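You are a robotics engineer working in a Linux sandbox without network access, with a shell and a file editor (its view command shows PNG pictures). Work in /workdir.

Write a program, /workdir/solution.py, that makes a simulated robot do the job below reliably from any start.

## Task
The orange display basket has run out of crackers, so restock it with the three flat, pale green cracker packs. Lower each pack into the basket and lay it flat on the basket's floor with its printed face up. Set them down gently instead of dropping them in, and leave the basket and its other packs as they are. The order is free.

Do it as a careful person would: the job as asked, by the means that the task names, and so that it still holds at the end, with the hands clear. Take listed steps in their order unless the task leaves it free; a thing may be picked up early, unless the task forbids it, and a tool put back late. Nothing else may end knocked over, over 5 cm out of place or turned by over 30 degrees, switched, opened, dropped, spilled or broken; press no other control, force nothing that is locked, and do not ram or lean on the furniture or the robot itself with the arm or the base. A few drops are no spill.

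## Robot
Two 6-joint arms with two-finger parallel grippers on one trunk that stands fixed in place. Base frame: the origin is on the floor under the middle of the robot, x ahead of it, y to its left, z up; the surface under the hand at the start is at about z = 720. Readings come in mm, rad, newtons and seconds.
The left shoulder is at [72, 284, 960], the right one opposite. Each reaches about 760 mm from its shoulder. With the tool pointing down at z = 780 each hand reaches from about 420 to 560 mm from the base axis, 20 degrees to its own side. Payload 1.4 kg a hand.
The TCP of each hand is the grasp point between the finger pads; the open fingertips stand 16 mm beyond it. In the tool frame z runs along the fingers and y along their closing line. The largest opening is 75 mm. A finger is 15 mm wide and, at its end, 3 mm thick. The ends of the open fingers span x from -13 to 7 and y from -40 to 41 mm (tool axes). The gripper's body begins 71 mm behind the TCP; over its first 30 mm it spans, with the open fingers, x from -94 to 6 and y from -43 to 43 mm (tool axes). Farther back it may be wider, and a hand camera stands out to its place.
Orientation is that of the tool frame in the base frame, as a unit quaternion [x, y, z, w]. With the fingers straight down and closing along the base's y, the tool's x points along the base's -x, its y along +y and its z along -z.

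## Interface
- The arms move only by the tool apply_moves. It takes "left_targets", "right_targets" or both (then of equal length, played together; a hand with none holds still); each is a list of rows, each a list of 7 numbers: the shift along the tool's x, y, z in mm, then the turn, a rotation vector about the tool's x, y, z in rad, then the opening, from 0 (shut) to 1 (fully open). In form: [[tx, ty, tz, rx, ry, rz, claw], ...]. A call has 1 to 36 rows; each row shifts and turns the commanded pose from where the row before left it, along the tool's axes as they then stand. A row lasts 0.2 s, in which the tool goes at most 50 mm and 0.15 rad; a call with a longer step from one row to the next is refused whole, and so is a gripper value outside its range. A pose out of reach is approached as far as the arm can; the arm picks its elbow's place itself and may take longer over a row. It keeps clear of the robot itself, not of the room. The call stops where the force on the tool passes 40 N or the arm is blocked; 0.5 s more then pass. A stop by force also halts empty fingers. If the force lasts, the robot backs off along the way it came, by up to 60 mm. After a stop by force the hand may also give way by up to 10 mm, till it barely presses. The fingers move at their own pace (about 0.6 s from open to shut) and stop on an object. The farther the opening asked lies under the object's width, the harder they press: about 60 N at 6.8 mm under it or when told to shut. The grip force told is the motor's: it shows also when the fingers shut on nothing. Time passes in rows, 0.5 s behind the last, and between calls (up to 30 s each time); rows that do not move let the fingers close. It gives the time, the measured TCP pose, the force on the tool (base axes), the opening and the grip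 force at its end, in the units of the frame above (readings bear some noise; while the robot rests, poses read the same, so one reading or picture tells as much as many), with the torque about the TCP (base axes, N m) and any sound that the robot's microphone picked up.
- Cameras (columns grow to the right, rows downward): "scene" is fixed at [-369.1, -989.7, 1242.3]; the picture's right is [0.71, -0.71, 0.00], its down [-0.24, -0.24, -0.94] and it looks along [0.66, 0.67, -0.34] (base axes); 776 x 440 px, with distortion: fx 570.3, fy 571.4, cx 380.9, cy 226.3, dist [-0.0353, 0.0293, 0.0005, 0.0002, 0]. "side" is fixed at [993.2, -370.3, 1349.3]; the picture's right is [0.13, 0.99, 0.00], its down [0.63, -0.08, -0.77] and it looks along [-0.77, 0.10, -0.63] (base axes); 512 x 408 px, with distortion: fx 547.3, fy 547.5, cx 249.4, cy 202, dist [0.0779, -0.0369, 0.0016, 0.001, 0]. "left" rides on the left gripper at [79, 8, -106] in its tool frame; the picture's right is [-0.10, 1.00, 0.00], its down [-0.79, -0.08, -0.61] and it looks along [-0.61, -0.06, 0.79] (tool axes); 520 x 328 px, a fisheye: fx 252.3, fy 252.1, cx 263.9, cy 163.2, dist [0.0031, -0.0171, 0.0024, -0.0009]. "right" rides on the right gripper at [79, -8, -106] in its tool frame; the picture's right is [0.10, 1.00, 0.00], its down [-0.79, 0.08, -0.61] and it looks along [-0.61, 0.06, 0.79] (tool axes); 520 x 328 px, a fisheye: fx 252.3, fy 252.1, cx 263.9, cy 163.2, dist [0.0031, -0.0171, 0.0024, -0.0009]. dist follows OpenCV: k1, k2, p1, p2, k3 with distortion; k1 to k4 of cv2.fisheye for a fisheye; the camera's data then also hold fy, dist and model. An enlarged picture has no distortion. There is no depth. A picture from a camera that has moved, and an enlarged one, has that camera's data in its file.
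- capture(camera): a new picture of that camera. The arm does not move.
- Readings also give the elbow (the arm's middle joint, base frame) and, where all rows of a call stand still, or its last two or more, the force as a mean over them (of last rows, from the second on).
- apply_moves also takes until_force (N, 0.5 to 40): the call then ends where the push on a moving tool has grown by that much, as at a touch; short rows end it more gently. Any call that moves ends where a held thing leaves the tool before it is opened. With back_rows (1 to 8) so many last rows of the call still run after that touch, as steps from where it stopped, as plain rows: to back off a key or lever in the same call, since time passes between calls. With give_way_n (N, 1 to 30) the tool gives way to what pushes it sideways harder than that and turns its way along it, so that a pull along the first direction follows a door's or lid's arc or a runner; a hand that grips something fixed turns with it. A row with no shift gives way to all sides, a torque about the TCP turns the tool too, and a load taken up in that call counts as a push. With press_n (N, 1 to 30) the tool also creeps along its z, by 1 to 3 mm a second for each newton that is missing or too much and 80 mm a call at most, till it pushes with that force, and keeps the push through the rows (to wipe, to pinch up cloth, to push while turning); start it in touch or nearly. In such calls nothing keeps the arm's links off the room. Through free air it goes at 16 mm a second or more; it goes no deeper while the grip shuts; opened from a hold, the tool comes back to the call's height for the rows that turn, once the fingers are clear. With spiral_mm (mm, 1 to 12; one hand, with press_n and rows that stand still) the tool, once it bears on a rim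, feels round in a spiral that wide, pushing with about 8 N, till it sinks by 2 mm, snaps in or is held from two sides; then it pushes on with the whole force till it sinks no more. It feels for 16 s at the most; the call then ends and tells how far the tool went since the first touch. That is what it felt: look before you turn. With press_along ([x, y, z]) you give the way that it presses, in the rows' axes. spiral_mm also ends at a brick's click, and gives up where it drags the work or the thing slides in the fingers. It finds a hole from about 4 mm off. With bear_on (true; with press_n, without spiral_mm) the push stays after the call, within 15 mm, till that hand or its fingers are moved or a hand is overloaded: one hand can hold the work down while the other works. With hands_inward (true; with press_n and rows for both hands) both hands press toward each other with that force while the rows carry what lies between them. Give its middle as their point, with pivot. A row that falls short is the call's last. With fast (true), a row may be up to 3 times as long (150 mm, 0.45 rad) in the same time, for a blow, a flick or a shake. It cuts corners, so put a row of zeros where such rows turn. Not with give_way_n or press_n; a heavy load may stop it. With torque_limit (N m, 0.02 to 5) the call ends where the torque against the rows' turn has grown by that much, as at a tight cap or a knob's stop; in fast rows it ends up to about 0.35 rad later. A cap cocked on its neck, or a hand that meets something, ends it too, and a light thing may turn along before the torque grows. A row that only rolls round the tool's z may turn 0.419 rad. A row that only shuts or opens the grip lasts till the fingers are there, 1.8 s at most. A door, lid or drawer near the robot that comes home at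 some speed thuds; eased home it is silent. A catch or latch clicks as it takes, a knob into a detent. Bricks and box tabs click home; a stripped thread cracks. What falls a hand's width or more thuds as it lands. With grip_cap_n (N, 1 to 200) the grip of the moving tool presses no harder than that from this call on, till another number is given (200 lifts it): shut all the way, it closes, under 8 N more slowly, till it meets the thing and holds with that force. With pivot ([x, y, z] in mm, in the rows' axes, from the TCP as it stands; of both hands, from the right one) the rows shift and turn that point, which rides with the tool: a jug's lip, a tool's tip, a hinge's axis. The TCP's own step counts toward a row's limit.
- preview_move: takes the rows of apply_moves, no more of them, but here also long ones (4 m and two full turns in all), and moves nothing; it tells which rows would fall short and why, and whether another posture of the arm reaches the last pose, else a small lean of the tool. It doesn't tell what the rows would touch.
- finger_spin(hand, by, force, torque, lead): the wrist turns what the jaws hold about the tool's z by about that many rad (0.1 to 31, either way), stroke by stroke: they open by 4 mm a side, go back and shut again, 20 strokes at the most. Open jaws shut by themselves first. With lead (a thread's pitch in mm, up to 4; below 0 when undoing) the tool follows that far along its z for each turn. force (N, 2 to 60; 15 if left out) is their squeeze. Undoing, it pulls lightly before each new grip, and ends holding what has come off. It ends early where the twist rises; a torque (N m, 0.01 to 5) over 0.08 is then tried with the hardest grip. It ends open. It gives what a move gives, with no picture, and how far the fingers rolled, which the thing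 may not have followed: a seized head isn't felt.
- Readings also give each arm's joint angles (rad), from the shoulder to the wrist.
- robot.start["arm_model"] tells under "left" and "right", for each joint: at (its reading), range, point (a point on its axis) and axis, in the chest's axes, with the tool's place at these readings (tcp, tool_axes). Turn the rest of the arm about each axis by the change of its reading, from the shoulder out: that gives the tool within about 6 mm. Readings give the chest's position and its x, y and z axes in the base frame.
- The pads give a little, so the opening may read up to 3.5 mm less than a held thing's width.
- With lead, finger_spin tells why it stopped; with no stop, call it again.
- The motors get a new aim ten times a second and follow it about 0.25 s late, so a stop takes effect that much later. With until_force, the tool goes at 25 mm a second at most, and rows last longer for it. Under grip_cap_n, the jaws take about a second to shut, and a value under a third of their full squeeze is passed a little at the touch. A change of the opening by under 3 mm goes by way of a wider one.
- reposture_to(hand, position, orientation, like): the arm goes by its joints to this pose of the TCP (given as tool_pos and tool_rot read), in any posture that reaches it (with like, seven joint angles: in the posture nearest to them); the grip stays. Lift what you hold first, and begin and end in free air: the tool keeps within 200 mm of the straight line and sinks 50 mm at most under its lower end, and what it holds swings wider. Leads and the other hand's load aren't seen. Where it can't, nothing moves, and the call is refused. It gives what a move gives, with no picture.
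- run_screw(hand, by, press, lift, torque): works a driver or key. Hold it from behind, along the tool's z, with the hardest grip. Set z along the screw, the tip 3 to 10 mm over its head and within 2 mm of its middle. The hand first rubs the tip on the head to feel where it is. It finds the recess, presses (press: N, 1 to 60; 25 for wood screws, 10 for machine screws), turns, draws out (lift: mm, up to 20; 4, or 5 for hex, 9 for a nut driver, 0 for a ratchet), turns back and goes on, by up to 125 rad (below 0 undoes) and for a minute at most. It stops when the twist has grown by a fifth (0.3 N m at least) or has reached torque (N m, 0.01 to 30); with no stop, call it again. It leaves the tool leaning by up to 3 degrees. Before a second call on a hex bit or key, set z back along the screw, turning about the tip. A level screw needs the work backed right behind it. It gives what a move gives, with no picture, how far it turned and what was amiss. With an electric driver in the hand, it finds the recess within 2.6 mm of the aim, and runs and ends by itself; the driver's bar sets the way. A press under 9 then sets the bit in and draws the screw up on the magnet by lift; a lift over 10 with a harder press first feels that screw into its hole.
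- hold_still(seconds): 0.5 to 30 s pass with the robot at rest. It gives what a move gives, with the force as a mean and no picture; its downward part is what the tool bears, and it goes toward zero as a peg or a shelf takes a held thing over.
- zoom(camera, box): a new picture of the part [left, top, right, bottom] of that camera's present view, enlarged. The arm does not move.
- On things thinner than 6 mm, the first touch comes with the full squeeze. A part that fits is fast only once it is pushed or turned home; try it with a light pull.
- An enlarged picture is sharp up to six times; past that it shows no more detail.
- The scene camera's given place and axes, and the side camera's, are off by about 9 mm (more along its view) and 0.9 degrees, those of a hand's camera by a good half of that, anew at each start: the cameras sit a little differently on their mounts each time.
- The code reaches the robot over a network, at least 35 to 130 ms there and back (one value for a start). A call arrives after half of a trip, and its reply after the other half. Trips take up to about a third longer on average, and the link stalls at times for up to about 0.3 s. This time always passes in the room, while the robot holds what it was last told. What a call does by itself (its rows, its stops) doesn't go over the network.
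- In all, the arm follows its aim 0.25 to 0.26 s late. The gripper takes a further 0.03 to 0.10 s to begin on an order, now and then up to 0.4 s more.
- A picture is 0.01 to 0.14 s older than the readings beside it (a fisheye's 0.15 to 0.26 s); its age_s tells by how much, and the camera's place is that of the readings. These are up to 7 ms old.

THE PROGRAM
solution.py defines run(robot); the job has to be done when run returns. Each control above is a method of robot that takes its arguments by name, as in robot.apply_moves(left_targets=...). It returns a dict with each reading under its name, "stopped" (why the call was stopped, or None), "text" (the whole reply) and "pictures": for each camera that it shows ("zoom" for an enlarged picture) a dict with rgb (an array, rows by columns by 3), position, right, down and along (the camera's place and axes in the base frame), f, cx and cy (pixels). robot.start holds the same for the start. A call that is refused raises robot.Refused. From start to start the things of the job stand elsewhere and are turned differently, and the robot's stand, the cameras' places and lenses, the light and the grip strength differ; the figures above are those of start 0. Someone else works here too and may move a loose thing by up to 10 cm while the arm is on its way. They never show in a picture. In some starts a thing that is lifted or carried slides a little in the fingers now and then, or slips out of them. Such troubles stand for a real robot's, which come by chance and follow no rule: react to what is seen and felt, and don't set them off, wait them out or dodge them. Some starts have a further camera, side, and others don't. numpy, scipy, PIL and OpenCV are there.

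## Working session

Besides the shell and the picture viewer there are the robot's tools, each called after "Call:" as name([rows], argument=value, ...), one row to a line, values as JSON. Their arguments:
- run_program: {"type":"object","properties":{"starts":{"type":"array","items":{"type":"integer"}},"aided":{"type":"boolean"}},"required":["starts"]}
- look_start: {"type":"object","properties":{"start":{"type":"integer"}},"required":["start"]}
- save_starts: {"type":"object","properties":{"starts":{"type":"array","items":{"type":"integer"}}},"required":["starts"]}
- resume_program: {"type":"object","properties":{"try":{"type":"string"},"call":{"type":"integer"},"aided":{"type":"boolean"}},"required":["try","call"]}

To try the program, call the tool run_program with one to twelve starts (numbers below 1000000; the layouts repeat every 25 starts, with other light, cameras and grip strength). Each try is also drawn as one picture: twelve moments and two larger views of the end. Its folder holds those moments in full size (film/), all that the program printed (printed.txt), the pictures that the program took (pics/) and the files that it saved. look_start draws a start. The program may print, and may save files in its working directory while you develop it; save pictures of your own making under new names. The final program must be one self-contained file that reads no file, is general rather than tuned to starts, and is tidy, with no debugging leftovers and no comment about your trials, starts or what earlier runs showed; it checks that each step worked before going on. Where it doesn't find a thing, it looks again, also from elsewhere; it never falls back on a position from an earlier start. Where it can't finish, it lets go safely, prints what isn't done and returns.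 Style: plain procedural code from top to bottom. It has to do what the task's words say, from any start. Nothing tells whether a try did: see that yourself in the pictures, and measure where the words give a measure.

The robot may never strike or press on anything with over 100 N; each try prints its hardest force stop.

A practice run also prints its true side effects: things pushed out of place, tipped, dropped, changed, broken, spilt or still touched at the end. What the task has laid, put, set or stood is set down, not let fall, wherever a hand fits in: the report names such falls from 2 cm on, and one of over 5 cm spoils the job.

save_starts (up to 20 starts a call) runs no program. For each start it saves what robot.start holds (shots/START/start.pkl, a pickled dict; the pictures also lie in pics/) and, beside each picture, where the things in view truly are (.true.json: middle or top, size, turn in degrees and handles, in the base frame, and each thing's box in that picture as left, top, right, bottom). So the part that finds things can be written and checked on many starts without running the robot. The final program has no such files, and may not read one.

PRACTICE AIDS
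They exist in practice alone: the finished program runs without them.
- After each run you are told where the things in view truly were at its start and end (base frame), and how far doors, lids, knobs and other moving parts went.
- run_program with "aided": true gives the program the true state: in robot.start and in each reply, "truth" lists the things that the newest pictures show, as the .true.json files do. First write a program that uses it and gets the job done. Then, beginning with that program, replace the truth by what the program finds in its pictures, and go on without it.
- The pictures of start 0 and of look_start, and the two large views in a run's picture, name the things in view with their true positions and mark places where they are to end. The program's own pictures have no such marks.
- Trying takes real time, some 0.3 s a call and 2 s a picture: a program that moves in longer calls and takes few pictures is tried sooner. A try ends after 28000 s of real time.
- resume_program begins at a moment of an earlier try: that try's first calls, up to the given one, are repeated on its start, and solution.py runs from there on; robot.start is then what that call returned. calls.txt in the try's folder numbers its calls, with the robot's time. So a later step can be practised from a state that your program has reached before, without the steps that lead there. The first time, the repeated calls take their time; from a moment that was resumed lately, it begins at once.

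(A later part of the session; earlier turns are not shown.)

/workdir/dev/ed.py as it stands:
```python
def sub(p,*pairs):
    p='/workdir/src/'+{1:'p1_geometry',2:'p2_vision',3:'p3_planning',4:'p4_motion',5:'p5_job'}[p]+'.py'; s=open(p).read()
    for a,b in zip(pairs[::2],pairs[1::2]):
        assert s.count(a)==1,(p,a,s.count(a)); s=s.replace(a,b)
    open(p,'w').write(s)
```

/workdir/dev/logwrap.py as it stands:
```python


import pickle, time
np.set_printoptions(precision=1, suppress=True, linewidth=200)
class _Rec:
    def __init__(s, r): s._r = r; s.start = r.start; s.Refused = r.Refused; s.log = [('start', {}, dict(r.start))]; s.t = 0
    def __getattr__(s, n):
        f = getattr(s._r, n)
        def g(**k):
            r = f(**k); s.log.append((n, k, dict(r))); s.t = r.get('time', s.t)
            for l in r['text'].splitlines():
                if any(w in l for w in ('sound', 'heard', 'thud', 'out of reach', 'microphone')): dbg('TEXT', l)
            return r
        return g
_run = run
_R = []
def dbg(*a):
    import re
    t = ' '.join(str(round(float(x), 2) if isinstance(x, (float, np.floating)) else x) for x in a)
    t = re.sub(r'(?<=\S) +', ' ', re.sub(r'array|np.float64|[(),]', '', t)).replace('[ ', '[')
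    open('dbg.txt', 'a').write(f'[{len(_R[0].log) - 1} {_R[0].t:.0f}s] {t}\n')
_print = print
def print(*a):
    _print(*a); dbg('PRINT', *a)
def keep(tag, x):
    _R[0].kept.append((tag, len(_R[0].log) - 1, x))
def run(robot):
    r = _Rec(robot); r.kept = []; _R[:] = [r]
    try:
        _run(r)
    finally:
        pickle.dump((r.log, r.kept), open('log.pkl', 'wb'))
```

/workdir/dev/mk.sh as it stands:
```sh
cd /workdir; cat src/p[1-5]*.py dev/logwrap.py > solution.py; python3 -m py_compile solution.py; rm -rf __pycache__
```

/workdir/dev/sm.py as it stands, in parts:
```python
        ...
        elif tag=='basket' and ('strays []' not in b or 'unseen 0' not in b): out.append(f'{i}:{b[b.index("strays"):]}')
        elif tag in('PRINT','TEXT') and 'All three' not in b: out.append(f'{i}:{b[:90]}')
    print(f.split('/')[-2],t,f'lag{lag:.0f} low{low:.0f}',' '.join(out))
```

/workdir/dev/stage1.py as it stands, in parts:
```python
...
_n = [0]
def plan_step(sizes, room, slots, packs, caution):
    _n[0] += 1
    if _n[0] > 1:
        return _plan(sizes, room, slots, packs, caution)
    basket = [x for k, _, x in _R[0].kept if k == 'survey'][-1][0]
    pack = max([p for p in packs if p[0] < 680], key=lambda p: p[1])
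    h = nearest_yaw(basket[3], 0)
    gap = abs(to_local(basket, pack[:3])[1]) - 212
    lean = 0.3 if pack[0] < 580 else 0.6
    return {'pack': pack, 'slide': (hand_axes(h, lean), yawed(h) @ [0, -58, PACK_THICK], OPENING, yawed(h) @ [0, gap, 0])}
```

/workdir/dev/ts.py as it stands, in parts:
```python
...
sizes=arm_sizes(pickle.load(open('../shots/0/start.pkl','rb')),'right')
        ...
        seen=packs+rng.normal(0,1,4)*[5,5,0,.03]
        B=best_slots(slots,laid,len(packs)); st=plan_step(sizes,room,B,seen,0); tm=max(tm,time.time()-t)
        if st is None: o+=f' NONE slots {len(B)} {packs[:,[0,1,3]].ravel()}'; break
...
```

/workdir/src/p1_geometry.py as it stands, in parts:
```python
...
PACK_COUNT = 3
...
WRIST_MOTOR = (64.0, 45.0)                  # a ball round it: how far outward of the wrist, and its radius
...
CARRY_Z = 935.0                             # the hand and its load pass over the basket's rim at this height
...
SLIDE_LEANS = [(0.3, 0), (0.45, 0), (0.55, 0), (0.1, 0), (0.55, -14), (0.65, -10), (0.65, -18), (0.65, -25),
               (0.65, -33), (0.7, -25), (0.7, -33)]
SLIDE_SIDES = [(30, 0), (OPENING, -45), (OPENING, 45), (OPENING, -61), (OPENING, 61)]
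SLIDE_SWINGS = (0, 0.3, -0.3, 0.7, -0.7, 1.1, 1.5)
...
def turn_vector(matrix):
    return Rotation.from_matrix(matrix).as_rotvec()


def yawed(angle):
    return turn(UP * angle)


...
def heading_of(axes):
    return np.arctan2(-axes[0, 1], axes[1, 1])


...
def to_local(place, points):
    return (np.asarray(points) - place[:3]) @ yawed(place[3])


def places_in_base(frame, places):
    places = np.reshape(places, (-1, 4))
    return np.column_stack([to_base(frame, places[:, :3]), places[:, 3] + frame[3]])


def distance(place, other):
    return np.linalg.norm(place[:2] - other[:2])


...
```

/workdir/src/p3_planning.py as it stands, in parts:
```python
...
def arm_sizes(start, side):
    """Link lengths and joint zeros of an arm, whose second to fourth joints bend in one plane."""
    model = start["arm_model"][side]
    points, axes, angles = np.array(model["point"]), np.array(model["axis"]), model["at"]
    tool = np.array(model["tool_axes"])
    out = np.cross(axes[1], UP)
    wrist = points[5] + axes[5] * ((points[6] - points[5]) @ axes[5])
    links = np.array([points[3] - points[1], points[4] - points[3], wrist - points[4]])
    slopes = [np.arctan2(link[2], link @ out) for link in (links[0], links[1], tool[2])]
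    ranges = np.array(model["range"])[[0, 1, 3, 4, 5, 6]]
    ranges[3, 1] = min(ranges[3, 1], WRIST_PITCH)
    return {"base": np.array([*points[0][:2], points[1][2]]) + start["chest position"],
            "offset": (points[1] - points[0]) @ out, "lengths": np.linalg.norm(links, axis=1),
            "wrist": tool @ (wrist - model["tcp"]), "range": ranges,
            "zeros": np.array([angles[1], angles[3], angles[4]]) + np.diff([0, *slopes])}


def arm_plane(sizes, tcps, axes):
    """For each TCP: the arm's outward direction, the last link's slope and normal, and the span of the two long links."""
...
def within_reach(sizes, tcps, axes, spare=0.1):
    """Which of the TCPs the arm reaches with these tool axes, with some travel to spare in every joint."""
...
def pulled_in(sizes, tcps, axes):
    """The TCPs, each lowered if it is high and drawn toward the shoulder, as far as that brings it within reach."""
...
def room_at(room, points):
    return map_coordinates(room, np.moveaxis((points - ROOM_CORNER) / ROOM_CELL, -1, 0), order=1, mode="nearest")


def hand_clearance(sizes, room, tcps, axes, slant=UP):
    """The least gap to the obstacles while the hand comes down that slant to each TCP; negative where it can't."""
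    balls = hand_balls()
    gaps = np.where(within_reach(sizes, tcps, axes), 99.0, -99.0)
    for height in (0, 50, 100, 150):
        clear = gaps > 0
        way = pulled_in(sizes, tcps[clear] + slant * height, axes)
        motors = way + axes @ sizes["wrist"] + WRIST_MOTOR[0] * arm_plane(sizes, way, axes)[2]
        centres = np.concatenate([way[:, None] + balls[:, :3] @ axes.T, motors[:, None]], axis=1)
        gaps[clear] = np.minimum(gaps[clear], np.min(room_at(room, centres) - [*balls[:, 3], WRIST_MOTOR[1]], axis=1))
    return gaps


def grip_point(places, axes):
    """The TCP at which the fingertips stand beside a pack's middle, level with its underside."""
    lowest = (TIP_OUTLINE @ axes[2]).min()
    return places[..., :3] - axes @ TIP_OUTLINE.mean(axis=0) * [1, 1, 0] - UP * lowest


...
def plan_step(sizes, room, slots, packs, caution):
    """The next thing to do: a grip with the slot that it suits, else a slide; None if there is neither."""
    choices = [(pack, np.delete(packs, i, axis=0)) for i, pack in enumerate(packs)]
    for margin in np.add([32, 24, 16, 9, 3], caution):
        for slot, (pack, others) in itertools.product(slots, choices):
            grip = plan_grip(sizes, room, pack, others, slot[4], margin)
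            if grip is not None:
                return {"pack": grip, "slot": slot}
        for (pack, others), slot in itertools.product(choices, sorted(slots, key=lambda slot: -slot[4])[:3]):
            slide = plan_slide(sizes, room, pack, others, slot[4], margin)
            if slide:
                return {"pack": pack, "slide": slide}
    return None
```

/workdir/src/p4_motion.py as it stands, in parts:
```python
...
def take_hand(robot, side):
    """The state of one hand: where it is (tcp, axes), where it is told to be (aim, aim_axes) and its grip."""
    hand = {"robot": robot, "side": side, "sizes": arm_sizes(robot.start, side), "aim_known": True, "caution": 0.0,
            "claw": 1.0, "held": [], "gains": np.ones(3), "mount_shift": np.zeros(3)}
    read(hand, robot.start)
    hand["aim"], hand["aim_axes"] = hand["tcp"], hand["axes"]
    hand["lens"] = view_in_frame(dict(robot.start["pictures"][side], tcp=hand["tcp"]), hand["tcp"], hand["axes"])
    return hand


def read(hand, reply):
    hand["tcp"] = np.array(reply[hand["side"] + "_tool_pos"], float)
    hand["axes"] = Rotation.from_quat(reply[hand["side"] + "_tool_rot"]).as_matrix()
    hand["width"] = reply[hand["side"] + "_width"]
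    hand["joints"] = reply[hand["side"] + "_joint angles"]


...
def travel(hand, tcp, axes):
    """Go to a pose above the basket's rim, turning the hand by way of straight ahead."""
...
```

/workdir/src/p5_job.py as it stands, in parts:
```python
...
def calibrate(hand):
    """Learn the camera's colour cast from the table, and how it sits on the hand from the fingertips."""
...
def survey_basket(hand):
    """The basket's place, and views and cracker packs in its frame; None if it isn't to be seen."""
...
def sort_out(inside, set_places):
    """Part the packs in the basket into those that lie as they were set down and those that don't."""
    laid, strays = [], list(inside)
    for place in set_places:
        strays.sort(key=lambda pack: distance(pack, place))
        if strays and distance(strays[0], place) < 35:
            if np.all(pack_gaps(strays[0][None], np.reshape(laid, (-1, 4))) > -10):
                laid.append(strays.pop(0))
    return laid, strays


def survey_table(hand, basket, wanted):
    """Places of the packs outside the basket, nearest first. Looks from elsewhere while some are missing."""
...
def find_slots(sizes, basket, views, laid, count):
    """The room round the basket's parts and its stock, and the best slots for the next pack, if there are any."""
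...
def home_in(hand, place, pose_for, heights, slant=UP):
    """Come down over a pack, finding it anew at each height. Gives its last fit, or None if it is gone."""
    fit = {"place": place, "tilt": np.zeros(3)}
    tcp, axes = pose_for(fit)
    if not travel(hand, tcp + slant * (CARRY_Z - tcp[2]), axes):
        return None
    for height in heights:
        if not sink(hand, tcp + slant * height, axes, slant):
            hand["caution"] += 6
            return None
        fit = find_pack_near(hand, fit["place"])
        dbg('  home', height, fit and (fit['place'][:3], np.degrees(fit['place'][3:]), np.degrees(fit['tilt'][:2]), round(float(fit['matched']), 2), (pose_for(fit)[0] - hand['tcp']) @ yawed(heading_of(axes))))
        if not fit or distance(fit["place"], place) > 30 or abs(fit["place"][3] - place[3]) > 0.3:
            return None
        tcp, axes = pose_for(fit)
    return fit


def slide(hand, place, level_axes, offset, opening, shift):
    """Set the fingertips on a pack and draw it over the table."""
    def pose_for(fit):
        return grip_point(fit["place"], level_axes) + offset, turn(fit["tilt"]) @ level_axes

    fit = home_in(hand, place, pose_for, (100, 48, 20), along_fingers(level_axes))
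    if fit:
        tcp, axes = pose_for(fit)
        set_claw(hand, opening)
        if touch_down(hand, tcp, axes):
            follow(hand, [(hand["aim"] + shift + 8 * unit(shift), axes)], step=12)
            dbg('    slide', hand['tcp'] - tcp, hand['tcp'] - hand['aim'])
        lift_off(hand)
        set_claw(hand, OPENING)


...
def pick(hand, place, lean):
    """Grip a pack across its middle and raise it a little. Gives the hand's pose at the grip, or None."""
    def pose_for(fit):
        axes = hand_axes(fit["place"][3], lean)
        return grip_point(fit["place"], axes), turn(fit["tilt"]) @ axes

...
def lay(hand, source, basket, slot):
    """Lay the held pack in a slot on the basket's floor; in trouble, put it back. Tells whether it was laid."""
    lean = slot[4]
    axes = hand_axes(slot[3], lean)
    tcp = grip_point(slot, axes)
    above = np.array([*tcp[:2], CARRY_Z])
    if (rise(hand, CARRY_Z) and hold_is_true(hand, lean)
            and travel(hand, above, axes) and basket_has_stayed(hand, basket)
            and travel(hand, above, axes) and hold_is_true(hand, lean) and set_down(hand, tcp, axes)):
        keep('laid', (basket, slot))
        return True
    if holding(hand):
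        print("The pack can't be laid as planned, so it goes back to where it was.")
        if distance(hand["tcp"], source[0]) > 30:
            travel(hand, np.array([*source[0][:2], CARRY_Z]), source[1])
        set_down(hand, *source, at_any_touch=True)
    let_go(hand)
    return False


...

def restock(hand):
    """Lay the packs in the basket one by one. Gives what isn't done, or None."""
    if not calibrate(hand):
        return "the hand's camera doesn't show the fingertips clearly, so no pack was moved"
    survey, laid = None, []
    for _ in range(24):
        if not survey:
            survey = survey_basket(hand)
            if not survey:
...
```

```bash
cd /workdir && for s in 15 121 114; do awk '/slide.: /{p=1} p{print substr($0,1,170)} /  table/{if(p==1)n=0; p=0} /  table/{if(n++<2 && n>1)print substr($0,1,120)}' runs/023_start$s/dbg.txt | grep -v ' td \| up \| sink ' | head -26; echo; done
```

```text
[24 28s]   table [500. -380.2 715.5] 1.0 [500.6 -382.3 708.5] [0.7 -0.6] 0.99 0.87
[25 28s] step {'pack': [666.4 -367.7 720. 0.2] 'slide': 0.14 0.6 [0. -58. 11.] [-12.3 87.8 0. ]} False
[30 36s]   home 100 [668.4 -375.1 717.2] [10.6] [-1.4 1.7] 1.0 [69.5 -8.1 -102.4]
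[33 38s]   home 48 [668.4 -377.2 716. ] [11.1] [-0.3 2.2] 0.98 [34.6 -2.9 -47.1]
[35 39s]   home 20 [667.6 -377.5 715.4] [11.5] [-0. 2.2] 0.89 [10.5 1.9 -23. ]
[44 48s]     slide [-5.2 94.1 3.1] [12.5 -4.1 9.5]
[52 57s]   table [497.3 -380.6 715.4] 1.0 [500. -382.6 709.1] [0.8 -0.7] 0.99 0.88
[53 57s]   table [564.8 -499.5 718.9] 0.98 [565. -500.4 719. ] [0.4 1.9] 0.99 0.86
[214 220s] step {'pack': [651.6 -292.8 720. 0.2] 'slide': 0.31 0.65 [-25. -61. 11.] [-30. -90. 0.]} False
[219 227s]   home 100 [655.7 -300.2 716.7] [12.7] [-1.3 1.6] 0.97 [77.1 -8.1 -104.3]
[222 230s]   home 48 [656.7 -300.3 714.4] [12.9] [-0.8 1.6] 0.95 [38.2 -1.2 -51.3]
[224 231s]   home 20 [658. -299.2 714. ] [13.3] [-0.8 1.8] 0.86 [16.9 0.9 -20.7]
[234 241s]     slide [-21.2 -88. 3.2] [13.2 8.9 13.1]
[242 249s]   table [611.2 -383.5 717.3] 1.0 [623.6 -383.2 718.8] [-0.7 2.4] 1.0 0.87

[24 29s]   table [621.2 -498.4 718. ] 0.99 [627. -499.7 715. ] [0.3 0.6] 0.99 0.87
[25 29s] step {'pack': [609.6 -388.8 720. 0.6] 'slide': 0.09 0.6 [-0. -58. 11.] [-6.2 68.5 0. ]} False
[30 36s]   home 100 [610.7 -381.1 717.3] [35.4] [1.1 0.2] 0.99 [69.2 8.3 -105.5]
[33 39s]   home 48 [611.1 -380.3 717.2] [35.4] [1.1 0. ] 0.98 [33.2 0.6 -49.1]
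[35 40s]   home 20 [610.5 -380.6 718.3] [35.4] [0.6 0.9] 0.89 [12.5 0.2 -19.4]
[45 51s]     slide [11. 70.9 1.1] [16.2 -6.8 13.6]
[53 60s]   table [621.2 -500.9 718.2] 0.99 [627. -500.6 714.9] [0.2 0.6] 1.0 0.87
[54 60s]   table [452.2 -506.5 719.7] 0.86 [455.2 -504.7 719.6] [-1.3 1. ] 0.88 0.86
[134 141s] step {'pack': [613.8 -308.8 720. 0.6] 'slide': 0.68 0.65 [-25. -61. 11.] [-30. -105. 0.]} False
[139 149s]   home 100 [610.8 -301.7 717.3] [33.9] [1.2 -0.3] 1.0 [77.2 7.8 -103.3]
[142 152s]   home 48 [617.4 -297.7 717. ] [37.5] [0.3 5.7] 0.92 [46.1 -5.4 -44.2]
[144 154s]   home 20 [612. -299.5 716.6] [34.9] [0.6 1.3] 0.85 [8.1 5.6 -23.1]
[153 164s]     slide [-23.1 -107.2 5.8] [8.8 3.8 14.7]
[161 173s]   table [586.3 -418.3 718.9] 1.0 [587.1 -418.4 717.4] [1.1 0.6] 1.0 0.9
[162 173s]   table [622.1 -502.1 718.5] 0.99 [626.2 -501. 714.9] [0.3 0.5] 1.0 0.87
[230 248s] step {'pack': [627.3 -499.7 720. 0.2] 'slide': -0.34 0.55 [0. 0. 11.] [-75. 15. 0.]} False
[235 255s]   home 100 [629.1 -497.1 716. ] [9.6] [0.3 0.2] 1.0 [61.8 2.7 -103.7]
[238 258s]   home 48 [629.1 -497. 715.8] [9.6] [-0.2 -0.2] 1.0 [27.6 0.5 -49.2]
[240 260s]   home 20 [629.5 -498.4 716.2] [9.5] [0.3 0. ] 0.93 [12.5 -1.1 -20.2]
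[250 270s]     slide [-62.9 12.8 2.7] [22.1 -3.6 16.5]
[258 280s]   table [547.3 -477.8 720.2] 1.0 [550.7 -478.4 717.2] [0.1 0.9] 1.0 0.88

[24 28s]   table [436.7 -368.1 719.6] 0.92 [434.7 -370. 715.5] [1.1 -2. ] 0.95 0.87
[25 28s] step {'pack': [434.7 -370. 720. 0.6] 'slide': -0.0 0.3 [0. -58. 11.] [0. 87.9 0. ]} False
[30 34s]   home 100 [439. -370.3 717.5] [32.9] [0.8 -2.5] 1.0 [34. -0.4 -101.6]
[33 36s]   home 48 [441.2 -370.3 717.9] [32.7] [1.2 -2.1] 0.91 [18.6 1.3 -46.7]
[35 37s]   home 20 None
[40 42s]   table [715.3 -349.3 721. ] 1.0 [716. -347.7 727. ] [-0.5 0.6] 0.96 0.87
[41 42s]   table [460.9 -505.9 720.7] 0.79 [461.9 -503.6 719.7] [-1.8 -0.1] 0.8 0.86
[109 114s] step {'pack': [485.2 -314.6 720. 0.5] 'slide': 1.47 0.65 [-25. -0. 11.] [15. -75. 0.]} False
[110 119s] TEXT right hand out of reach approached as far as the arm can: row 21 row 21: joint 6 at its end 1 is at the shoulder; short by 21.0 mm and 0.017 rad
[110 119s] PRINT The arm didn't get to its aim: it is out of reach
[115 124s]   table [716.1 -349.1 720.5] 1.0 [716.3 -346.2 726.6] [-0.6 0.6] 0.95 0.87
[116 124s]   table [482.4 -318.1 720.1] 0.63 [478.6 -319.2 713.8] [0.8 -2. ] 0.71 0.87
[116 124s] step {'pack': [478.6 -319.2 720. 0.5] 'slide': 1.45 0.65 [-18. 0. 11.] [15. -75. 0.]} False
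[117 130s] TEXT right hand out of reach approached as far as the arm can: row 22 row 22: joint 4 6 at its end 1 is at the shoulder; short by 30.0 mm and 0.035 rad
[117 130s] PRINT The arm didn't get to its aim: it is out of reach
[122 135s]   table [716.5 -350.1 720.8] 1.0 [716.6 -346.4 727.2] [-0.6 0.7] 0.95 0.87
[123 135s]   table [481.5 -318.9 720.3] 0.64 [478.5 -319.4 714.1] [0.7 -2. ] 0.71 0.86
[123 135s] step {'pack': [478.5 -319.4 720. 0.5] 'slide': 1.45 0.65 [-18. 0. 11.] [15. -75. 0.]} False
[124 140s] TEXT right hand out of reach approached as far as the arm can: row 22 row 22: joint 4 6 at its end 1 is at the shoulder; short by 29.0 mm and 0.035 rad
[124 140s] PRINT The arm didn't get to its aim: it is out of reach
[129 146s]   table [713.7 -349.6 720.7] 1.0 [715.3 -345.4 727.2] [-0.6 0.6] 0.95 0.87
[130 146s]   table [481.6 -317.9 720. ] 0.65 [478.1 -318.2 713.3] [0.7 -2.1] 0.72 0.87
[130 146s] step {'pack': [478.1 -318.2 720. 0.5] 'slide': 1.46 0.65 [-18. -0. 11.] [15. -75. 0.]} False
[131 152s] TEXT right hand out of reach approached as far as the arm can: row 22 row 22: joint 4 6 at its end 1 is at the shoulder; short by 28.0 mm and 0.035 rad
[131 152s] PRINT The arm didn't get to its aim: it is out of reach
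[136 157s]   table [716.6 -348.8 720.9] 1.0 [716.2 -346.8 726.7] [-0.6 0.6] 0.95 0.87
```

```bash
cd /workdir/dev && python3 ts.py 1 0 > /tmp/before.txt; cat > e11.py <<'E'
from ed import sub
sub(3,'''    gaps = np.where(within_reach(sizes, tcps, axes), 99.0, -99.0)
    for height in (0, 50, 100, 150):
        clear = gaps > 0
        way = pulled_in(sizes, tcps[clear] + slant * height, axes)
        motors = way + axes @ sizes["wrist"] + WRIST_MOTOR[0] * arm_plane(sizes, way, axes)[2]
        centres = np.concatenate([way[:, None] + balls[:, :3] @ axes.T, motors[:, None]], axis=1)
        gaps[clear] = np.minimum(gaps[clear], np.min(room_at(room, centres) - [*balls[:, 3], WRIST_MOTOR[1]], axis=1))
    return gaps
''','''    gaps = np.where(within_reach(sizes, tcps, axes), 99.0, -99.0)
    for tcp, failed_axes in sizes["failed"]:
        if np.linalg.norm(turn_vector(failed_axes.T @ axes)) < 0.15:
            gaps[np.linalg.norm(tcps - tcp, axis=1) < 22] = -99
    for height in (0, 50, 100, 150, 200):
        clear = gaps > 0
        way = pulled_in(sizes, tcps[clear] + slant * height, axes)
        motors = way + axes @ sizes["wrist"] + WRIST_MOTOR[0] * arm_plane(sizes, way, axes)[2]
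        centres = np.concatenate([way[:, None] + balls[:, :3] @ axes.T, motors[:, None]], axis=1)
        least = np.minimum(gaps[clear], np.min(room_at(room, centres) - [*balls[:, 3], WRIST_MOTOR[1]], axis=1))
        gaps[clear] = np.where(within_reach(sizes, way, axes, spare=0.03), least, -99)
    return gaps
''','''"range": ranges,
''','''"range": ranges, "failed": [],
''','''    """Link lengths and joint zeros of an arm, whose second to fourth joints bend in one plane."""''',
'''    """Link lengths and joint zeros of an arm, whose second to fourth joints bend in one plane.

    Under "failed" it gathers the poses at which a step went wrong, which later plans keep away from.
    """''',
'def plan_step(sizes, room, slots, packs, caution):','def plan_step(sizes, room, slots, packs):','np.add([32, 24, 16, 9, 3], caution)','(32, 24, 16, 9, 3)')
sub(4,''' "aim_known": True, "caution": 0.0,''',''' "aim_known": True,''')
sub(5,'''            hand["caution"] += 6
''','',
'''    """Set the fingertips on a pack and draw it over the table."""''','''    """Set the fingertips on a pack and draw it over the table. The next look tells whether it has followed."""''')
s=open('../src/p5_job.py').read()
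a,b=s.index('def restock'),s.index('def run')
s=s[:a]+'''def take_step(hand, basket, step):
    """Slide a pack, or pick it and lay it in its slot. Tells whether a pack was laid."""
    failed = hand["sizes"]["failed"]
    if "slide" in step:
        axes, offset = step["slide"][:2]
        failed.append((grip_point(step["pack"], axes) + offset, axes))  # this counts only if the pack stays there
        slide(hand, step["pack"], *step["slide"])
        return False
'''+s[a:]
E
sed -n '/^def restock/,/^def run/p' ../src/p5_job.py >/dev/null
```

```text
(no output)
```

```bash
cd /workdir/dev && cat > e11.py <<'E'
from ed import sub
sub(3,'''    gaps = np.where(within_reach(sizes, tcps, axes), 99.0, -99.0)
    for height in (0, 50, 100, 150):
''','''    tries = sum(np.linalg.norm(tcps - tcp, axis=1) < 25 for tcp, other in sizes["tried"]
                if np.linalg.norm(turn_vector(other.T @ axes)) < 0.15)
    gaps = np.where(within_reach(sizes, tcps, axes) & (tries < 2), 99.0, -99.0)
    for height in (0, 50, 100, 150, 200):
''','''        gaps[clear] = np.minimum(gaps[clear], np.min(room_at(room, centres) - [*balls[:, 3], WRIST_MOTOR[1]], axis=1))
''','''        least = np.min(room_at(room, centres) - [*balls[:, 3], WRIST_MOTOR[1]], axis=1)
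        gaps[clear] = np.where(within_reach(sizes, way, axes, spare=0.03), np.minimum(gaps[clear], least), -99)
''','''"range": ranges,
''','''"range": ranges, "tried": [],
''','''    """Link lengths and joint zeros of an arm, whose second to fourth joints bend in one plane."""''',
'''    """Link lengths and joint zeros of an arm, whose second to fourth joints bend in one plane.

    The poses that it has set out for are listed under "tried", so that none is planned more than twice.
    """''',
'def plan_step(sizes, room, slots, packs, caution):','def plan_step(sizes, room, slots, packs):','np.add([32, 24, 16, 9, 3], caution)','(32, 24, 16, 9, 3)')
sub(4,''' "aim_known": True, "caution": 0.0,''',''' "aim_known": True,''')
sub(5,'''            hand["caution"] += 6
''','','''    tcp, axes = pose_for(fit)
    if not travel(''','''    tcp, axes = pose_for(fit)
    hand["sizes"]["tried"].append((tcp, axes))
    if not travel(''','''    above = np.array([*tcp[:2], CARRY_Z])
''','''    above = np.array([*tcp[:2], CARRY_Z])
    hand["sizes"]["tried"].append((tcp, axes))
''')
s=open('../src/p5_job.py').read()
a,b=s.index('def restock'),s.index('def run')
s=s[:a]+'''def fill_basket(hand, laid):
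    """Lay packs in the basket one by one, keeping their places there in laid. Gives what isn't done, or None."""
    survey = None
    for _ in range(14):
        if not survey:
            survey = survey_basket(hand)
            if not survey:
                return "the basket isn't to be seen"
            basket, views, inside = survey
            laid[:], strays = sort_out(inside, laid)
            missing = PACK_COUNT - len(laid)
            dbg('basket', basket, 'laid', np.ravel(laid), 'strays', np.ravel(strays), 'unseen', len(laid) + len(strays) - len(inside))
            keep('survey', (basket, list(laid)))
            if not missing:
                return None
            room, slots = find_slots(hand["sizes"], basket, views, laid, missing)
            if not slots:
                return f"the basket's floor has no room within reach for {missing} more"
        packs = places_in_base(basket, strays) if strays else survey_table(hand, basket, missing)
        if not len(packs):
            return f"{missing} of the packs can't be found"
        step = plan_step(hand["sizes"], room, slots, packs)
        dbg('step', step if not step or 'slot' in step else {'pack': step['pack'], 'slide': (round(float(heading_of(step['slide'][0])), 2), round(float(np.arccos(-step['slide'][0][2, 2])), 2), step['slide'][1] @ yawed(heading_of(step['slide'][0])), step['slide'][3])}, step and 'slot' in step and to_local(basket, step['slot'][:3]))
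        if not step:
            return f"{len(packs)} of the packs can't be reached"
        source = None
        if "slide" in step:
            slide(hand, step["pack"], *step["slide"])
        else:
            slot = step["slot"]
            source = pick(hand, step["pack"], slot[4])
            if source and lay(hand, source, basket, slot):
                laid.append(np.array([*to_local(basket, slot[:3]), slot[3] - basket[3]]))
        if source or strays:
            survey = None
    return "not all packs could be laid in the basket"


def restock(hand):
    """Do the job, beginning anew with a fresh look where it gets stuck. Gives what isn't done, or None."""
    laid = []
    for _ in range(3):
        hand["sizes"]["tried"].clear()
        undone = fill_basket(hand, laid) if calibrate(hand) else "the hand's camera doesn't show the fingertips clearly"
        if not undone:
            break
        dbg('STUCK', undone)
    return undone


'''+s[b:]
open('../src/p5_job.py','w').write(s)
sub(5,'''    """Part the packs in the basket into those that lie as they were set down and those that don't."""
''','''    """Part the packs in the basket into those that lie as they were set down and those that don't.

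    A pack that was set down and shows neither there nor elsewhere in the basket is taken to be hidden by glare.
    """
''','''    return laid, strays
''','''    unseen = [place for place in set_places if all(distance(place, pack) >= 35 for pack in inside)]
    return laid + unseen[len(strays):], strays
''')
E
python3 e11.py; sed -i 's/plan_step(sizes,room,B,seen,0)/plan_step(sizes,room,B,seen)/' ts.py; sed -i "s/elif tag in('PRINT','TEXT')/elif tag in('PRINT','TEXT','STUCK')/" sm.py; python3 ts.py 1 0 > /tmp/after.txt; diff <(sed 's/ [0-9.]*s$//' /tmp/before.txt) <(sed 's/ [0-9.]*s$//' /tmp/after.txt); (for s in 2 3 4 5; do python3 ts.py $s 1; done > /tmp/a.txt) & for s in 6 7 8 9; do python3 ts.py $s 1; done | grep NONE; wait; grep NONE /tmp/a.txt
```

```text
1c1
< 0  G0.1/17 G0.5/29 S0.65[-10   0] G0.1/23
---
> 0  G0.1/17 G0.5/29 S0.65[-33   0] G0.1/23
8c8
< 7  G0.4/21 S0.65[-10   0] G0.2/18 S0.55[-14   0] G0.5/41
---
> 7  G0.4/21 S0.65[-33   0] G0.2/18 S0.55[-14   0] G0.5/41
12c12
< 11  G0.5/21 S0.55[-14   0] G0.2/19 S0.65[-33   0] G0.1/23
---
> 11  G0.5/21 S0.65[-25   0] G0.2/19 S0.65[-33   0] G0.1/23
18c18
< 17  G0.2/18 G0.3/23 S0.65[-25   0] G0.2/26
---
> 17  G0.2/18 G0.3/23 S0.30[  0 -45] G0.2/26
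23c23
< 22  G0.0/23 S0.55[-14   0] G0.2/18 S0.65[-18   0] G0.5/23
---
> 22  G0.0/23 S0.70[-33   0] G0.2/18 S0.65[-18   0] G0.5/23
```

```bash
cd /workdir/dev && python3 - <<'E'
from ed import sub
sub(3,'''    for (opening, aside), (tip_lean, ahead), swing in itertools.product(SLIDE_SIDES, SLIDE_LEANS, SLIDE_SWINGS):
''','''    holds = itertools.product((15, 8), SLIDE_SIDES, SLIDE_LEANS, SLIDE_SWINGS)
    for inset, (opening, aside), (tip_lean, ahead), swing in holds:
''','.min() < -8 and','.min() < -inset and')
sub(5,'''        if not step:
            return f"{len(packs)} of the packs can't be reached"
        source = None
        if "slide" in step:
''','''        source = None
        if not step and not strays:
            return f"{len(packs)} of the packs can't be reached"
        if not step:
            print("Not done: a pack that lies astray in the basket can't be reached, so it isn't laid anew.")
            laid += strays
        elif "slide" in step:
''')
E
python3 ts.py 1 0; sed -n '/^def sort_out/,/^def survey_table/p' ../src/p5_job.py
```

```text
0  G0.1/17 G0.5/29 S0.70[-25   0] G0.1/23 0.4s
1  G0.4/19 G0.2/12 S0.45[0 0] G0.2/23 0.2s
27  G0.5/16 G0.1/17 S0.65[-25   0] G0.5/15 0.5s
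3  G0.2/18 G0.3/19 G0.2/23 0.2s
4  G0.4/22 S0.55[0 0] G0.4/17 S0.65[-10   0] G0.4/17 0.3s
5  G0.2/18 S0.65[-25   0] G0.1/25 S0.65[-18   0] G0.3/21 0.5s
6  G0.5/16 G0.2/14 S0.45[0 0] G0.2/34 0.4s
7  G0.4/21 S0.70[-25   0] G0.2/18 S0.55[-14   0] G0.5/41 0.2s
8  G0.5/15 G0.0/29 S0.65[-10   0] G0.2/19 0.6s
9  G0.5/23 G0.2/17 S0.55[-14   0] G0.2/34 0.5s
10  G0.5/15 G0.0/28 S0.55[-14   0] G0.3/16 0.5s
11  G0.5/21 S0.65[-25   0] G0.2/19 S0.70[-25   0] G0.1/23 0.5s
12  G0.1/18 S0.45[0 0] G0.2/23 S0.55[0 0] G0.5/28 0.3s
13  G0.5/15 G0.3/16 S0.45[0 0] G0.0/28 0.6s
14  G0.2/17 S0.30[0 0] G0.3/17 S0.65[-10 -45] G0.2/26 0.2s
15  G0.2/18 G0.5/21 S0.55[0 0] G0.2/20 0.2s
16  G0.5/16 G0.5/29 S0.45[0 0] G0.2/18 0.3s
17  G0.2/18 G0.3/23 S0.30[  0 -45] G0.2/26 0.5s
18  G0.1/23 S0.30[0 0] G0.2/17 S0.55[-14   0] G0.2/17 0.4s
19  G0.5/16 G0.2/18 S0.30[0 0] G0.2/26 0.5s
20  G0.5/15 G0.3/18 S0.45[0 0] G0.2/34 0.6s
21  G0.3/12 S0.55[-14   0] G0.3/13 S0.45[0 0] G0.3/26 0.2s
22  G0.0/23 S0.30[  0 -45] G0.2/18 S0.65[-18   0] G0.5/23 0.6s
23  G0.5/15 G0.3/16 S0.65[-10   0] G0.2/31 0.7s
24  G0.2/17 G0.2/17 S0.55[-14   0] G0.2/27 0.2s
def sort_out(inside, set_places):
    """Part the packs in the basket into those that lie as they were set down and those that don't.

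    A pack that was set down and shows neither there nor elsewhere in the basket is taken to be hidden by glare.
    """
    laid, strays = [], list(inside)
    for place in set_places:
        strays.sort(key=lambda pack: distance(pack, place))
        if strays and distance(strays[0], place) < 35:
            if np.all(pack_gaps(strays[0][None], np.reshape(laid, (-1, 4))) > -10):
                laid.append(strays.pop(0))
    unseen = [place for place in set_places if all(distance(place, pack) >= 35 for pack in inside)]
    return laid + unseen[len(strays):], strays


def survey_table(hand, basket, wanted):
```

```bash
cd /workdir/dev && python3 - <<'E'
from ed import sub
sub(5,'''        source = None
        if not step and not strays:
            return f"{len(packs)} of the packs can't be reached"
        if not step:
            print("Not done: a pack that lies astray in the basket can't be reached, so it isn't laid anew.")
            laid += strays
        elif "slide" in step:
''','''        if not step:
            return f"{len(packs)} of the packs can't be reached"
        source = None
        if "slide" in step:
''','''def fill_basket(hand, laid):
    """Lay packs in the basket one by one, keeping their places there in laid. Gives what isn't done, or None."""
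''','''def fill_basket(hand, laid, leave_strays):
    """Lay packs in the basket one by one, keeping their places there in laid. Gives what isn't done, or None.

    A pack that lies astray in the basket, as after a slip, is laid anew first, unless it is to be left.
    """
''','''            missing = PACK_COUNT - len(laid)
''','''            left, strays = (strays, []) if leave_strays else ([], strays)
            missing = PACK_COUNT - len(laid + left)
''','''            if not missing:
                return None
''','''            if missing <= 0:
                return f"{len(left)} of the packs in the basket couldn't be laid anew" if len(laid) < PACK_COUNT else None
''','views, laid, missing)','views, laid + left, missing)',
'''    for _ in range(3):
        hand["sizes"]["tried"].clear()
        undone = fill_basket(hand, laid) if calibrate(hand) else "the hand's camera doesn't show the fingertips clearly"
''','''    for leave_strays in (False, False, True):
        hand["sizes"]["tried"].clear()
        undone = fill_basket(hand, laid, leave_strays) if calibrate(hand) else "the camera doesn't show the fingertips"
''')
E
sh mk.sh; cat >> ../solution.py <<'E'

SLIDE_LEANS[:] = [(0.7, -10), (0.7, -25)] + SLIDE_LEANS
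E
```

```text
(no output)
```

Call:
run_program(starts=[148,150,157,161])

```text
start 148: the program ran to its end; ended at 379 s after 332 calls; force stops 0; side effects: none; picture: runs/024_start148/film.png
truly, at the start (base frame, mm): cracker pack middle [407.0, -477.0, 725.0], turned -112.0 degrees; orange display basket top [474.0, -111.0, 726.0], turned 2.0 degrees; cracker pack middle [516.0, -487.0, 725.0], turned 70.0 degrees; cracker pack middle [707.0, -399.0, 725.0], turned 93.0 degrees; sandwich biscuit pack middle [362.0, -8.0, 753.0], turned 0.0 degrees; sandwich biscuit pack middle [365.0, -24.0, 753.0], turned 0.0 degrees; sandwich biscuit pack middle [364.0, -39.0, 753.0], turned 0.0 degrees; sandwich biscuit pack middle [362.0, -55.0, 753.0], turned 0.0 degrees; sandwich biscuit pack middle [363.0, -71.0, 753.0], turned 0.0 degrees; sandwich biscuit pack middle [361.0, -86.0, 753.0], turned 1.0 degrees; sandwich biscuit pack middle [362.0, -102.0, 753.0], turned 1.0 degrees; sandwich biscuit pack middle [366.0, -117.0, 753.0], turned 1.0 degrees; sandwich biscuit pack middle [367.0, -133.0, 753.0], turned 1.0 degrees; sandwich biscuit pack middle [364.0, -149.0, 753.0], turned 1.0 degrees; sandwich biscuit pack middle [366.0, -164.0, 753.0], turned 1.0 degrees; sandwich biscuit pack middle [365.0, -180.0, 753.0], turned 0.0 degrees
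truly, at the end (base frame, mm): cracker pack middle [497.0, -81.0, 731.0], turned -88.0 degrees; orange display basket top [474.0, -111.0, 726.0], turned 2.0 degrees; cracker pack middle [606.0, -96.0, 731.0], turned 2.0 degrees; cracker pack middle [556.0, -183.0, 731.0], turned 2.0 degrees; crisp bag middle [417.0, 358.0, 741.0], turned 3.0 degrees; tea biscuit pack middle [335.0, -252.0, 759.0], turned 2.0 degrees; crisp bag middle [455.0, 209.0, 741.0], turned -89.0 degrees; tea biscuit pack middle [334.0, -240.0, 759.0], turned 2.0 degrees; tea biscuit pack middle [334.0, -228.0, 759.0], turned 2.0 degrees; sandwich biscuit pack middle [375.0, -211.0, 753.0], turned 0.0 degrees; tea biscuit pack middle [430.0, -224.0, 759.0], turned 2.0 degrees; sandwich biscuit pack middle [379.0, -195.0, 753.0], turned 1.0 degrees; sandwich biscuit pack middle [365.0, -180.0, 753.0], turned 0.0 degrees; sandwich biscuit pack middle [366.0, -164.0, 753.0], turned 1.0 degrees; sandwich biscuit pack middle [364.0, -149.0, 753.0], turned 1.0 degrees; sandwich biscuit pack middle [367.0, -133.0, 753.0], turned 1.0 degrees
truly, parts that move: spray bottle trigger turns from 0 (shut) to 20 (open) degrees: -0 at the start, -0 to -0 on the way, -0 at the end; kitchen scale tare button slides from 0 (shut) to 2 (open) mm: -0 at the start, -0 to -0 on the way, -0 at the end
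The arm didn't get to its aim: it is out of reach
The pack can't be laid as planned, so it goes back to where it was.
All three cracker packs lie on the basket's floor.

start 150: the program ran to its end; ended at 301 s after 260 calls; force stops 0; side effects: none; picture: runs/024_start150/film.png
truly, at the start (base frame, mm): cracker pack middle [351.0, -384.0, 725.0], turned -97.0 degrees; orange display basket top [449.0, -70.0, 726.0], turned -90.0 degrees; cracker pack middle [446.0, -463.0, 725.0], turned 93.0 degrees; cracker pack middle [558.0, -369.0, 725.0], turned 169.0 degrees; tea biscuit pack middle [338.0, -22.0, 759.0], turned -90.0 degrees; sandwich biscuit pack middle [353.0, 33.0, 753.0], turned -92.0 degrees; tea biscuit pack middle [313.0, 74.0, 759.0], turned -90.0 degrees; sandwich biscuit pack middle [369.0, 28.0, 753.0], turned -91.0 degrees; tea biscuit pack middle [325.0, 74.0, 759.0], turned -90.0 degrees; tea biscuit pack middle [337.0, 74.0, 759.0], turned -90.0 degrees; sandwich biscuit pack middle [384.0, 42.0, 753.0], turned -92.0 degrees; sandwich biscuit pack middle [400.0, 40.0, 753.0], turned -91.0 degrees; sandwich biscuit pack middle [415.0, 42.0, 753.0], turned -91.0 degrees; sandwich biscuit pack middle [431.0, 38.0, 753.0], turned -91.0 degrees; display basket middle [455.0, -70.0, 802.0], turned -90.0 degrees; sandwich biscuit pack middle [447.0, 38.0, 753.0], turned -91.0 degrees
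truly, at the end (base frame, mm): cracker pack middle [517.0, -196.0, 731.0], turned -178.0 degrees; orange display basket top [449.0, -70.0, 726.0], turned -90.0 degrees; cracker pack middle [401.0, -107.0, 731.0], turned 180.0 degrees; cracker pack middle [507.0, -109.0, 731.0], turned -91.0 degrees; crisp bag middle [367.0, 358.0, 741.0], turned 3.0 degrees; crisp bag middle [405.0, 209.0, 741.0], turned -89.0 degrees; tea biscuit pack middle [313.0, 74.0, 759.0], turned -90.0 degrees; tea biscuit pack middle [325.0, 74.0, 759.0], turned -90.0 degrees; tea biscuit pack middle [337.0, 74.0, 759.0], turned -90.0 degrees; sandwich biscuit pack middle [384.0, 42.0, 753.0], turned -92.0 degrees; sandwich biscuit pack middle [353.0, 33.0, 753.0], turned -92.0 degrees; sandwich biscuit pack middle [400.0, 40.0, 753.0], turned -92.0 degrees; sandwich biscuit pack middle [368.0, 28.0, 753.0], turned -91.0 degrees; sandwich biscuit pack middle [415.0, 42.0, 753.0], turned -92.0 degrees; sandwich biscuit pack middle [431.0, 38.0, 753.0], turned -91.0 degrees; sandwich biscuit pack middle [446.0, 38.0, 753.0], turned -91.0 degrees
truly, parts that move: spray bottle trigger turns from 0 (shut) to 20 (open) degrees: -0 at the start, -0 to -0 on the way, -0 at the end; kitchen scale tare button slides from 0 (shut) to 2 (open) mm: -0 at the start, -0 to -0 on the way, -0 at the end
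All three cracker packs lie on the basket's floor.

start 157: the program ran to its end; ended at 723 s after 634 calls; force stops 0; side effects: none; picture: runs/024_start157/film.png
truly, at the start (base frame, mm): cracker pack middle [448.0, -363.0, 725.0], turned 0.0 degrees; orange display basket top [528.0, -82.0, 726.0], turned -174.0 degrees; cracker pack middle [524.0, -514.0, 725.0], turned -14.0 degrees; cracker pack middle [676.0, -361.0, 725.0], turned 21.0 degrees; display basket middle [529.0, -87.0, 802.0], turned -174.0 degrees; tea biscuit pack middle [565.0, 34.0, 759.0], turned -174.0 degrees; crisp bag middle [455.0, 209.0, 741.0], turned -89.0 degrees; sandwich biscuit pack middle [618.0, 9.0, 753.0], turned -175.0 degrees; sandwich biscuit pack middle [621.0, 25.0, 753.0], turned -175.0 degrees; sandwich biscuit pack middle [632.0, -21.0, 753.0], turned -175.0 degrees; sandwich biscuit pack middle [633.0, -5.0, 753.0], turned -175.0 degrees; sandwich biscuit pack middle [634.0, -52.0, 753.0], turned -175.0 degrees; sandwich biscuit pack middle [636.0, -36.0, 753.0], turned -175.0 degrees; sandwich biscuit pack middle [636.0, -67.0, 753.0], turned -175.0 degrees; sandwich biscuit pack middle [641.0, -82.0, 753.0], turned -175.0 degrees; sandwich biscuit pack middle [643.0, -98.0, 753.0], turned -175.0 degrees
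truly, at the end (base frame, mm): cracker pack middle [418.0, -134.0, 731.0], turned -84.0 degrees; orange display basket top [528.0, -82.0, 726.0], turned -174.0 degrees; cracker pack middle [502.0, -57.0, 731.0], turned 95.0 degrees; cracker pack middle [676.0, -361.0, 725.0], turned 21.0 degrees; crisp bag middle [417.0, 358.0, 741.0], turned 3.0 degrees; crisp bag middle [455.0, 209.0, 741.0], turned -89.0 degrees; tea biscuit pack middle [565.0, 34.0, 759.0], turned -174.0 degrees
truly, parts that move: spray bottle trigger turns from 0 (shut) to 20 (open) degrees: -0 at the start, -0 to -0 on the way, -0 at the end; kitchen scale tare button slides from 0 (shut) to 2 (open) mm: -0 at the start, -0 to -0 on the way, -0 at the end
Not done: not all packs could be laid in the basket.

start 161: the program ran to its end; ended at 327 s after 305 calls; force stops 0; side effects: none; picture: runs/024_start161/film.png
truly, at the start (base frame, mm): cracker pack middle [449.0, -371.0, 725.0], turned -160.0 degrees; orange display basket top [549.0, -70.0, 726.0], turned -90.0 degrees; cracker pack middle [560.0, -390.0, 725.0], turned -90.0 degrees; cracker pack middle [659.0, -377.0, 725.0], turned -114.0 degrees; tea biscuit pack middle [413.0, 74.0, 759.0], turned -90.0 degrees; tea biscuit pack middle [425.0, 74.0, 759.0], turned -90.0 degrees; tea biscuit pack middle [438.0, -22.0, 759.0], turned -90.0 degrees; tea biscuit pack middle [437.0, 74.0, 759.0], turned -90.0 degrees; sandwich biscuit pack middle [453.0, 33.0, 753.0], turned -92.0 degrees; sandwich biscuit pack middle [469.0, 28.0, 753.0], turned -91.0 degrees; sandwich biscuit pack middle [484.0, 42.0, 753.0], turned -92.0 degrees; sandwich biscuit pack middle [500.0, 40.0, 753.0], turned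 -91.0 degrees; sandwich biscuit pack middle [515.0, 42.0, 753.0], turned -91.0 degrees; sandwich biscuit pack middle [531.0, 38.0, 753.0], turned -91.0 degrees; sandwich biscuit pack middle [547.0, 38.0, 753.0], turned -91.0 degrees; sandwich biscuit pack middle [562.0, 42.0, 753.0], turned -91.0 degrees
truly, at the end (base frame, mm): cracker pack middle [561.0, -82.0, 731.0], turned -90.0 degrees; orange display basket top [549.0, -70.0, 726.0], turned -90.0 degrees; cracker pack middle [576.0, -182.0, 731.0], turned -179.0 degrees; cracker pack middle [480.0, -151.0, 731.0], turned 91.0 degrees; crisp bag middle [467.0, 358.0, 741.0], turned 3.0 degrees; crisp bag middle [505.0, 209.0, 741.0], turned -89.0 degrees; tea biscuit pack middle [413.0, 74.0, 759.0], turned -90.0 degrees; tea biscuit pack middle [425.0, 74.0, 759.0], turned -90.0 degrees; tea biscuit pack middle [437.0, 74.0, 759.0], turned -90.0 degrees; sandwich biscuit pack middle [453.0, 33.0, 753.0], turned -92.0 degrees; sandwich biscuit pack middle [484.0, 42.0, 753.0], turned -92.0 degrees; sandwich biscuit pack middle [469.0, 28.0, 753.0], turned -91.0 degrees; sandwich biscuit pack middle [500.0, 40.0, 753.0], turned -91.0 degrees; sandwich biscuit pack middle [515.0, 42.0, 753.0], turned -91.0 degrees; tea biscuit pack middle [438.0, -21.0, 759.0], turned -90.0 degrees; sandwich biscuit pack middle [531.0, 38.0, 753.0], turned -91.0 degrees
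truly, parts that move: spray bottle trigger turns from 0 (shut) to 20 (open) degrees: -0 at the start, -0 to -0 on the way, -0 at the end; kitchen scale tare button slides from 0 (shut) to 2 (open) mm: -0 at the start, -0 to -0 on the way, -0 at the end; basket lid turns from 0 (shut) to 180 (open) degrees: 180 at the start, 180 to 180 on the way, 180 at the end
All three cracker packs lie on the basket's floor.
```

```bash
cd /workdir && python3 dev/sm.py 024 | cut -c1-900; grep -n 'step\|home' runs/024_start157/dbg.txt | cut -c1-150 | sed -n '9,26p'; grep -B8 -A3 'out of reach appr' runs/024_start148/dbg.txt | cut -c1-200; grep step runs/024_start148/dbg.txt | cut -c1-150
```

```text
024_start148 379s lag7 low-14 rej26 | G0.1/14 f(3,2,4) | G0.5/15 f(7,4,10) 144:TEXT right hand out of reach approached as far as the arm can: row 1 row 1: the arm can't  144:PRINT The arm didn't get to its aim: it is out of reach | S0.7@715 | G0.2/18 225:hold 66.3 [-4.1 3.3 7.3] [-0.7] [-0.4 6.4] 0.57 225:PRINT The pack can't be laid as planned so it goes back to where it was. f(0,0,-0) | G0.2/18 297:hold 66.5 [-2.1 3.4 6.7] [-1.1] [-1. 6.1] 0.55 f(5,1,5)
024_start150 301s lag7 low-2 | G0.1/17 f(-1,-0,0) | G0.5/16 f(10,1,1) | S0.7@565 | G0.3/20 221:basket [4.5 26.5 -1.6] [-0.6]  f(1,1,2)
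024_start157 722s lag10 low-7 | G0.5/20 gone39 | G0.5/20 f(2,2,5) | G0.2/23 f(2,1,1) | S0.7@674 | S0.7@674 | S0.7@674 | S0.7@673 | S0.7@674 | S0.7@673 | S0.55@673 | S0.55@674 | S0.55@674 | S0.55@674 | S0.7@674 299:STUCK not all packs could be laid in the basket | S0.7@673 | S0.7@673 | S0.7@673 | S0.7@674 | S0.7@673 | S0.7@673 | S0.55@673 | S0.55@673 | S0.55@673 | S0.55@673 | S0.7@673 | S0.7@673 | S0.7@673 | S0.7@673 468:STUCK not all packs could be laid in the basket | S0.7@673 | S0.7@673 | S0.7@673 | S0.7@673 | S0.7@673 | S0.7@673 | S0.55@673 | S0.55@673 | S0.55@673 | S0.55@673 | S0.7@673 | S0.7@673 | S0.7@673 | S0.7@673 631:STUCK not all packs could be laid in the basket 634:PRINT Not done: not all packs could be laid in the basket.
024_start161 327s lag7 low-3 | G0.3/18 f(5,1,5) | S0.7@444 | G0.5/10 153:hold 66.3 [-1.5 0.6 -2.7] [-0.2] [-1. 1.4] 0.46 f(4,3,8) | S0.7@666 | S0.7@666 | G0.3/18 f(1,0,4)
84:[124 126s]   home 110.0 [454.7 -364.5 717.1] [-4.1] [2.3 -0.8] 1.0 [-6.6 12.4 -112.6]
87:[127 128s]   home 56.48 [453.7 -362.4 718.2] [-4.1] [1.4 -0.1] 1.0 [-0.5 1.7 -55.4]
89:[129 129s]   home 29.0 [452.8 -362.6 717.8] [-4.1] [1.2 -0.2] 1.0 [-0.7 -0.4 -29.1]
132:[185 188s] step {'pack': [674.2 -398.7 720. 0.3] 'slide': -0.16 0.7 [-10. 0. 11.] [-60. 0. 0.]} False
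136:[190 195s]   home 100 [678.7 -370.4 718.5] [18.9] [4.3 -4.4] 0.98 [85.7 28.5 -102.6]
139:[193 198s]   home 48 [681.6 -365.4 721.7] [19.3] [4.6 -3.8] 0.95 [41.3 5.7 -44.2]
141:[198 204s] step {'pack': [673.6 -398.2 720. 0.3] 'slide': -0.16 0.7 [-10. 0. 11.] [-60. 0. 0.]} False
145:[203 211s]   home 100 [678.1 -371.3 718.6] [18.8] [4.3 -4.4] 0.97 [85.1 26.8 -103.8]
148:[206 214s]   home 48 [681.1 -365.1 721.8] [19.3] [4.5 -3.9] 0.95 [41.5 6.3 -45.4]
150:[211 220s] step {'pack': [673.5 -398.5 720. 0.3] 'slide': 0.14 0.7 [-10. 0. 11.] [-60. 0. 0.]} False
154:[216 226s]   home 100 [677.8 -365.5 719.4] [18.3] [3.4 -3.4] 1.0 [94.3 31.7 -100.2]
156:[221 231s] step {'pack': [673. -399.1 720. 0.3] 'slide': 0.14 0.7 [-10. 0. 11.] [-60. 0. 0.]} False
160:[226 238s]   home 100 [678.1 -365.3 719.6] [18.3] [3.4 -3.4] 1.0 [94.6 34.3 -100. ]
162:[231 242s] step {'pack': [673.6 -398.4 720. 0.3] 'slide': 0.54 0.7 [-10. -0. 11.] [-60. 0. 0.]} False
166:[236 250s]   home 100 [677.6 -361.8 719.5] [17.7] [2.6 -2.4] 0.97 [106.8 30.9 -101.9]
168:[241 254s] step {'pack': [673.3 -399.1 720. 0.3] 'slide': 0.54 0.7 [-10. -0. 11.] [-60. 0. 0.]} False
172:[246 262s]   home 100 [677.8 -361.9 719.6] [17.9] [2.6 -2.3] 0.97 [108.5 25.8 -95.6]
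174:[251 267s] step {'pack': [673.2 -398.9 720. 0.3] 'slide': -0.16 0.55 [0. 0. 11.] [-60. 0. 0.]} False
[136 151s]     td [-0.2 0.1 19.6] [1.5 0.4 5.4]
[137 152s]     td [-0.2 -0.4 16.1] [1.4 -0.1 5.4]
[138 153s]     td [-1. 0.2 12.5] [0.5 0.3 5.3]
[139 154s]     td [0.9 0.3 12. ] [1.7 0.5 8.3]
[140 154s]     td [3.2 1.3 11. ] [3.9 1.6 10.8]
[141 155s]     td [5.1 2.2 10.8] [5.8 2.6 14.1]
[142 156s]     td [7.5 3.2 10.2] [8.2 3.7 17. ]
[142 156s]   floor True [7.4 3.5 10.2]
[144 159s] TEXT right hand out of reach approached as far as the arm can: row 1 row 1: the arm can't take that pose from this posture; short by 0.0 mm and 0.052 rad
[144 159s] PRINT The arm didn't get to its aim: it is out of reach
[145 160s]     up [-7. -3.2 2.2]
[146 161s]     up [0. 0. 17.1]
[26 29s] step {'pack': [412.2 -482.4 720. 1.2] 'slot': [493. -74.2 726. 1.6 0.1 14.5]} [18.5 30.4 6. ]
[93 104s] step {'pack': [519.1 -494.5 720. 1.2] 'slot': [599.4 -93.8 726. 0. 0.5 14.8]} [124. 7.1 6. ]
[163 183s] step {'pack': [715. -408.9 720. 1.6] 'slide': -0.16 0.7 [-10. -0. 11.] [-195. 0. 0.]} False
[192 217s] step {'pack': [519.8 -410.6 720. 1.6] 'slot': [563. -179.7 726. 0. 0.2 18.5]} [84.5 -77.9 6. ]
[263 300s] step {'pack': [523.2 -406.4 720. 1.6] 'slot': [550.9 -179.8 726. 0. 0.2 18.4]} [73.3 -77.9 6. ]
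```

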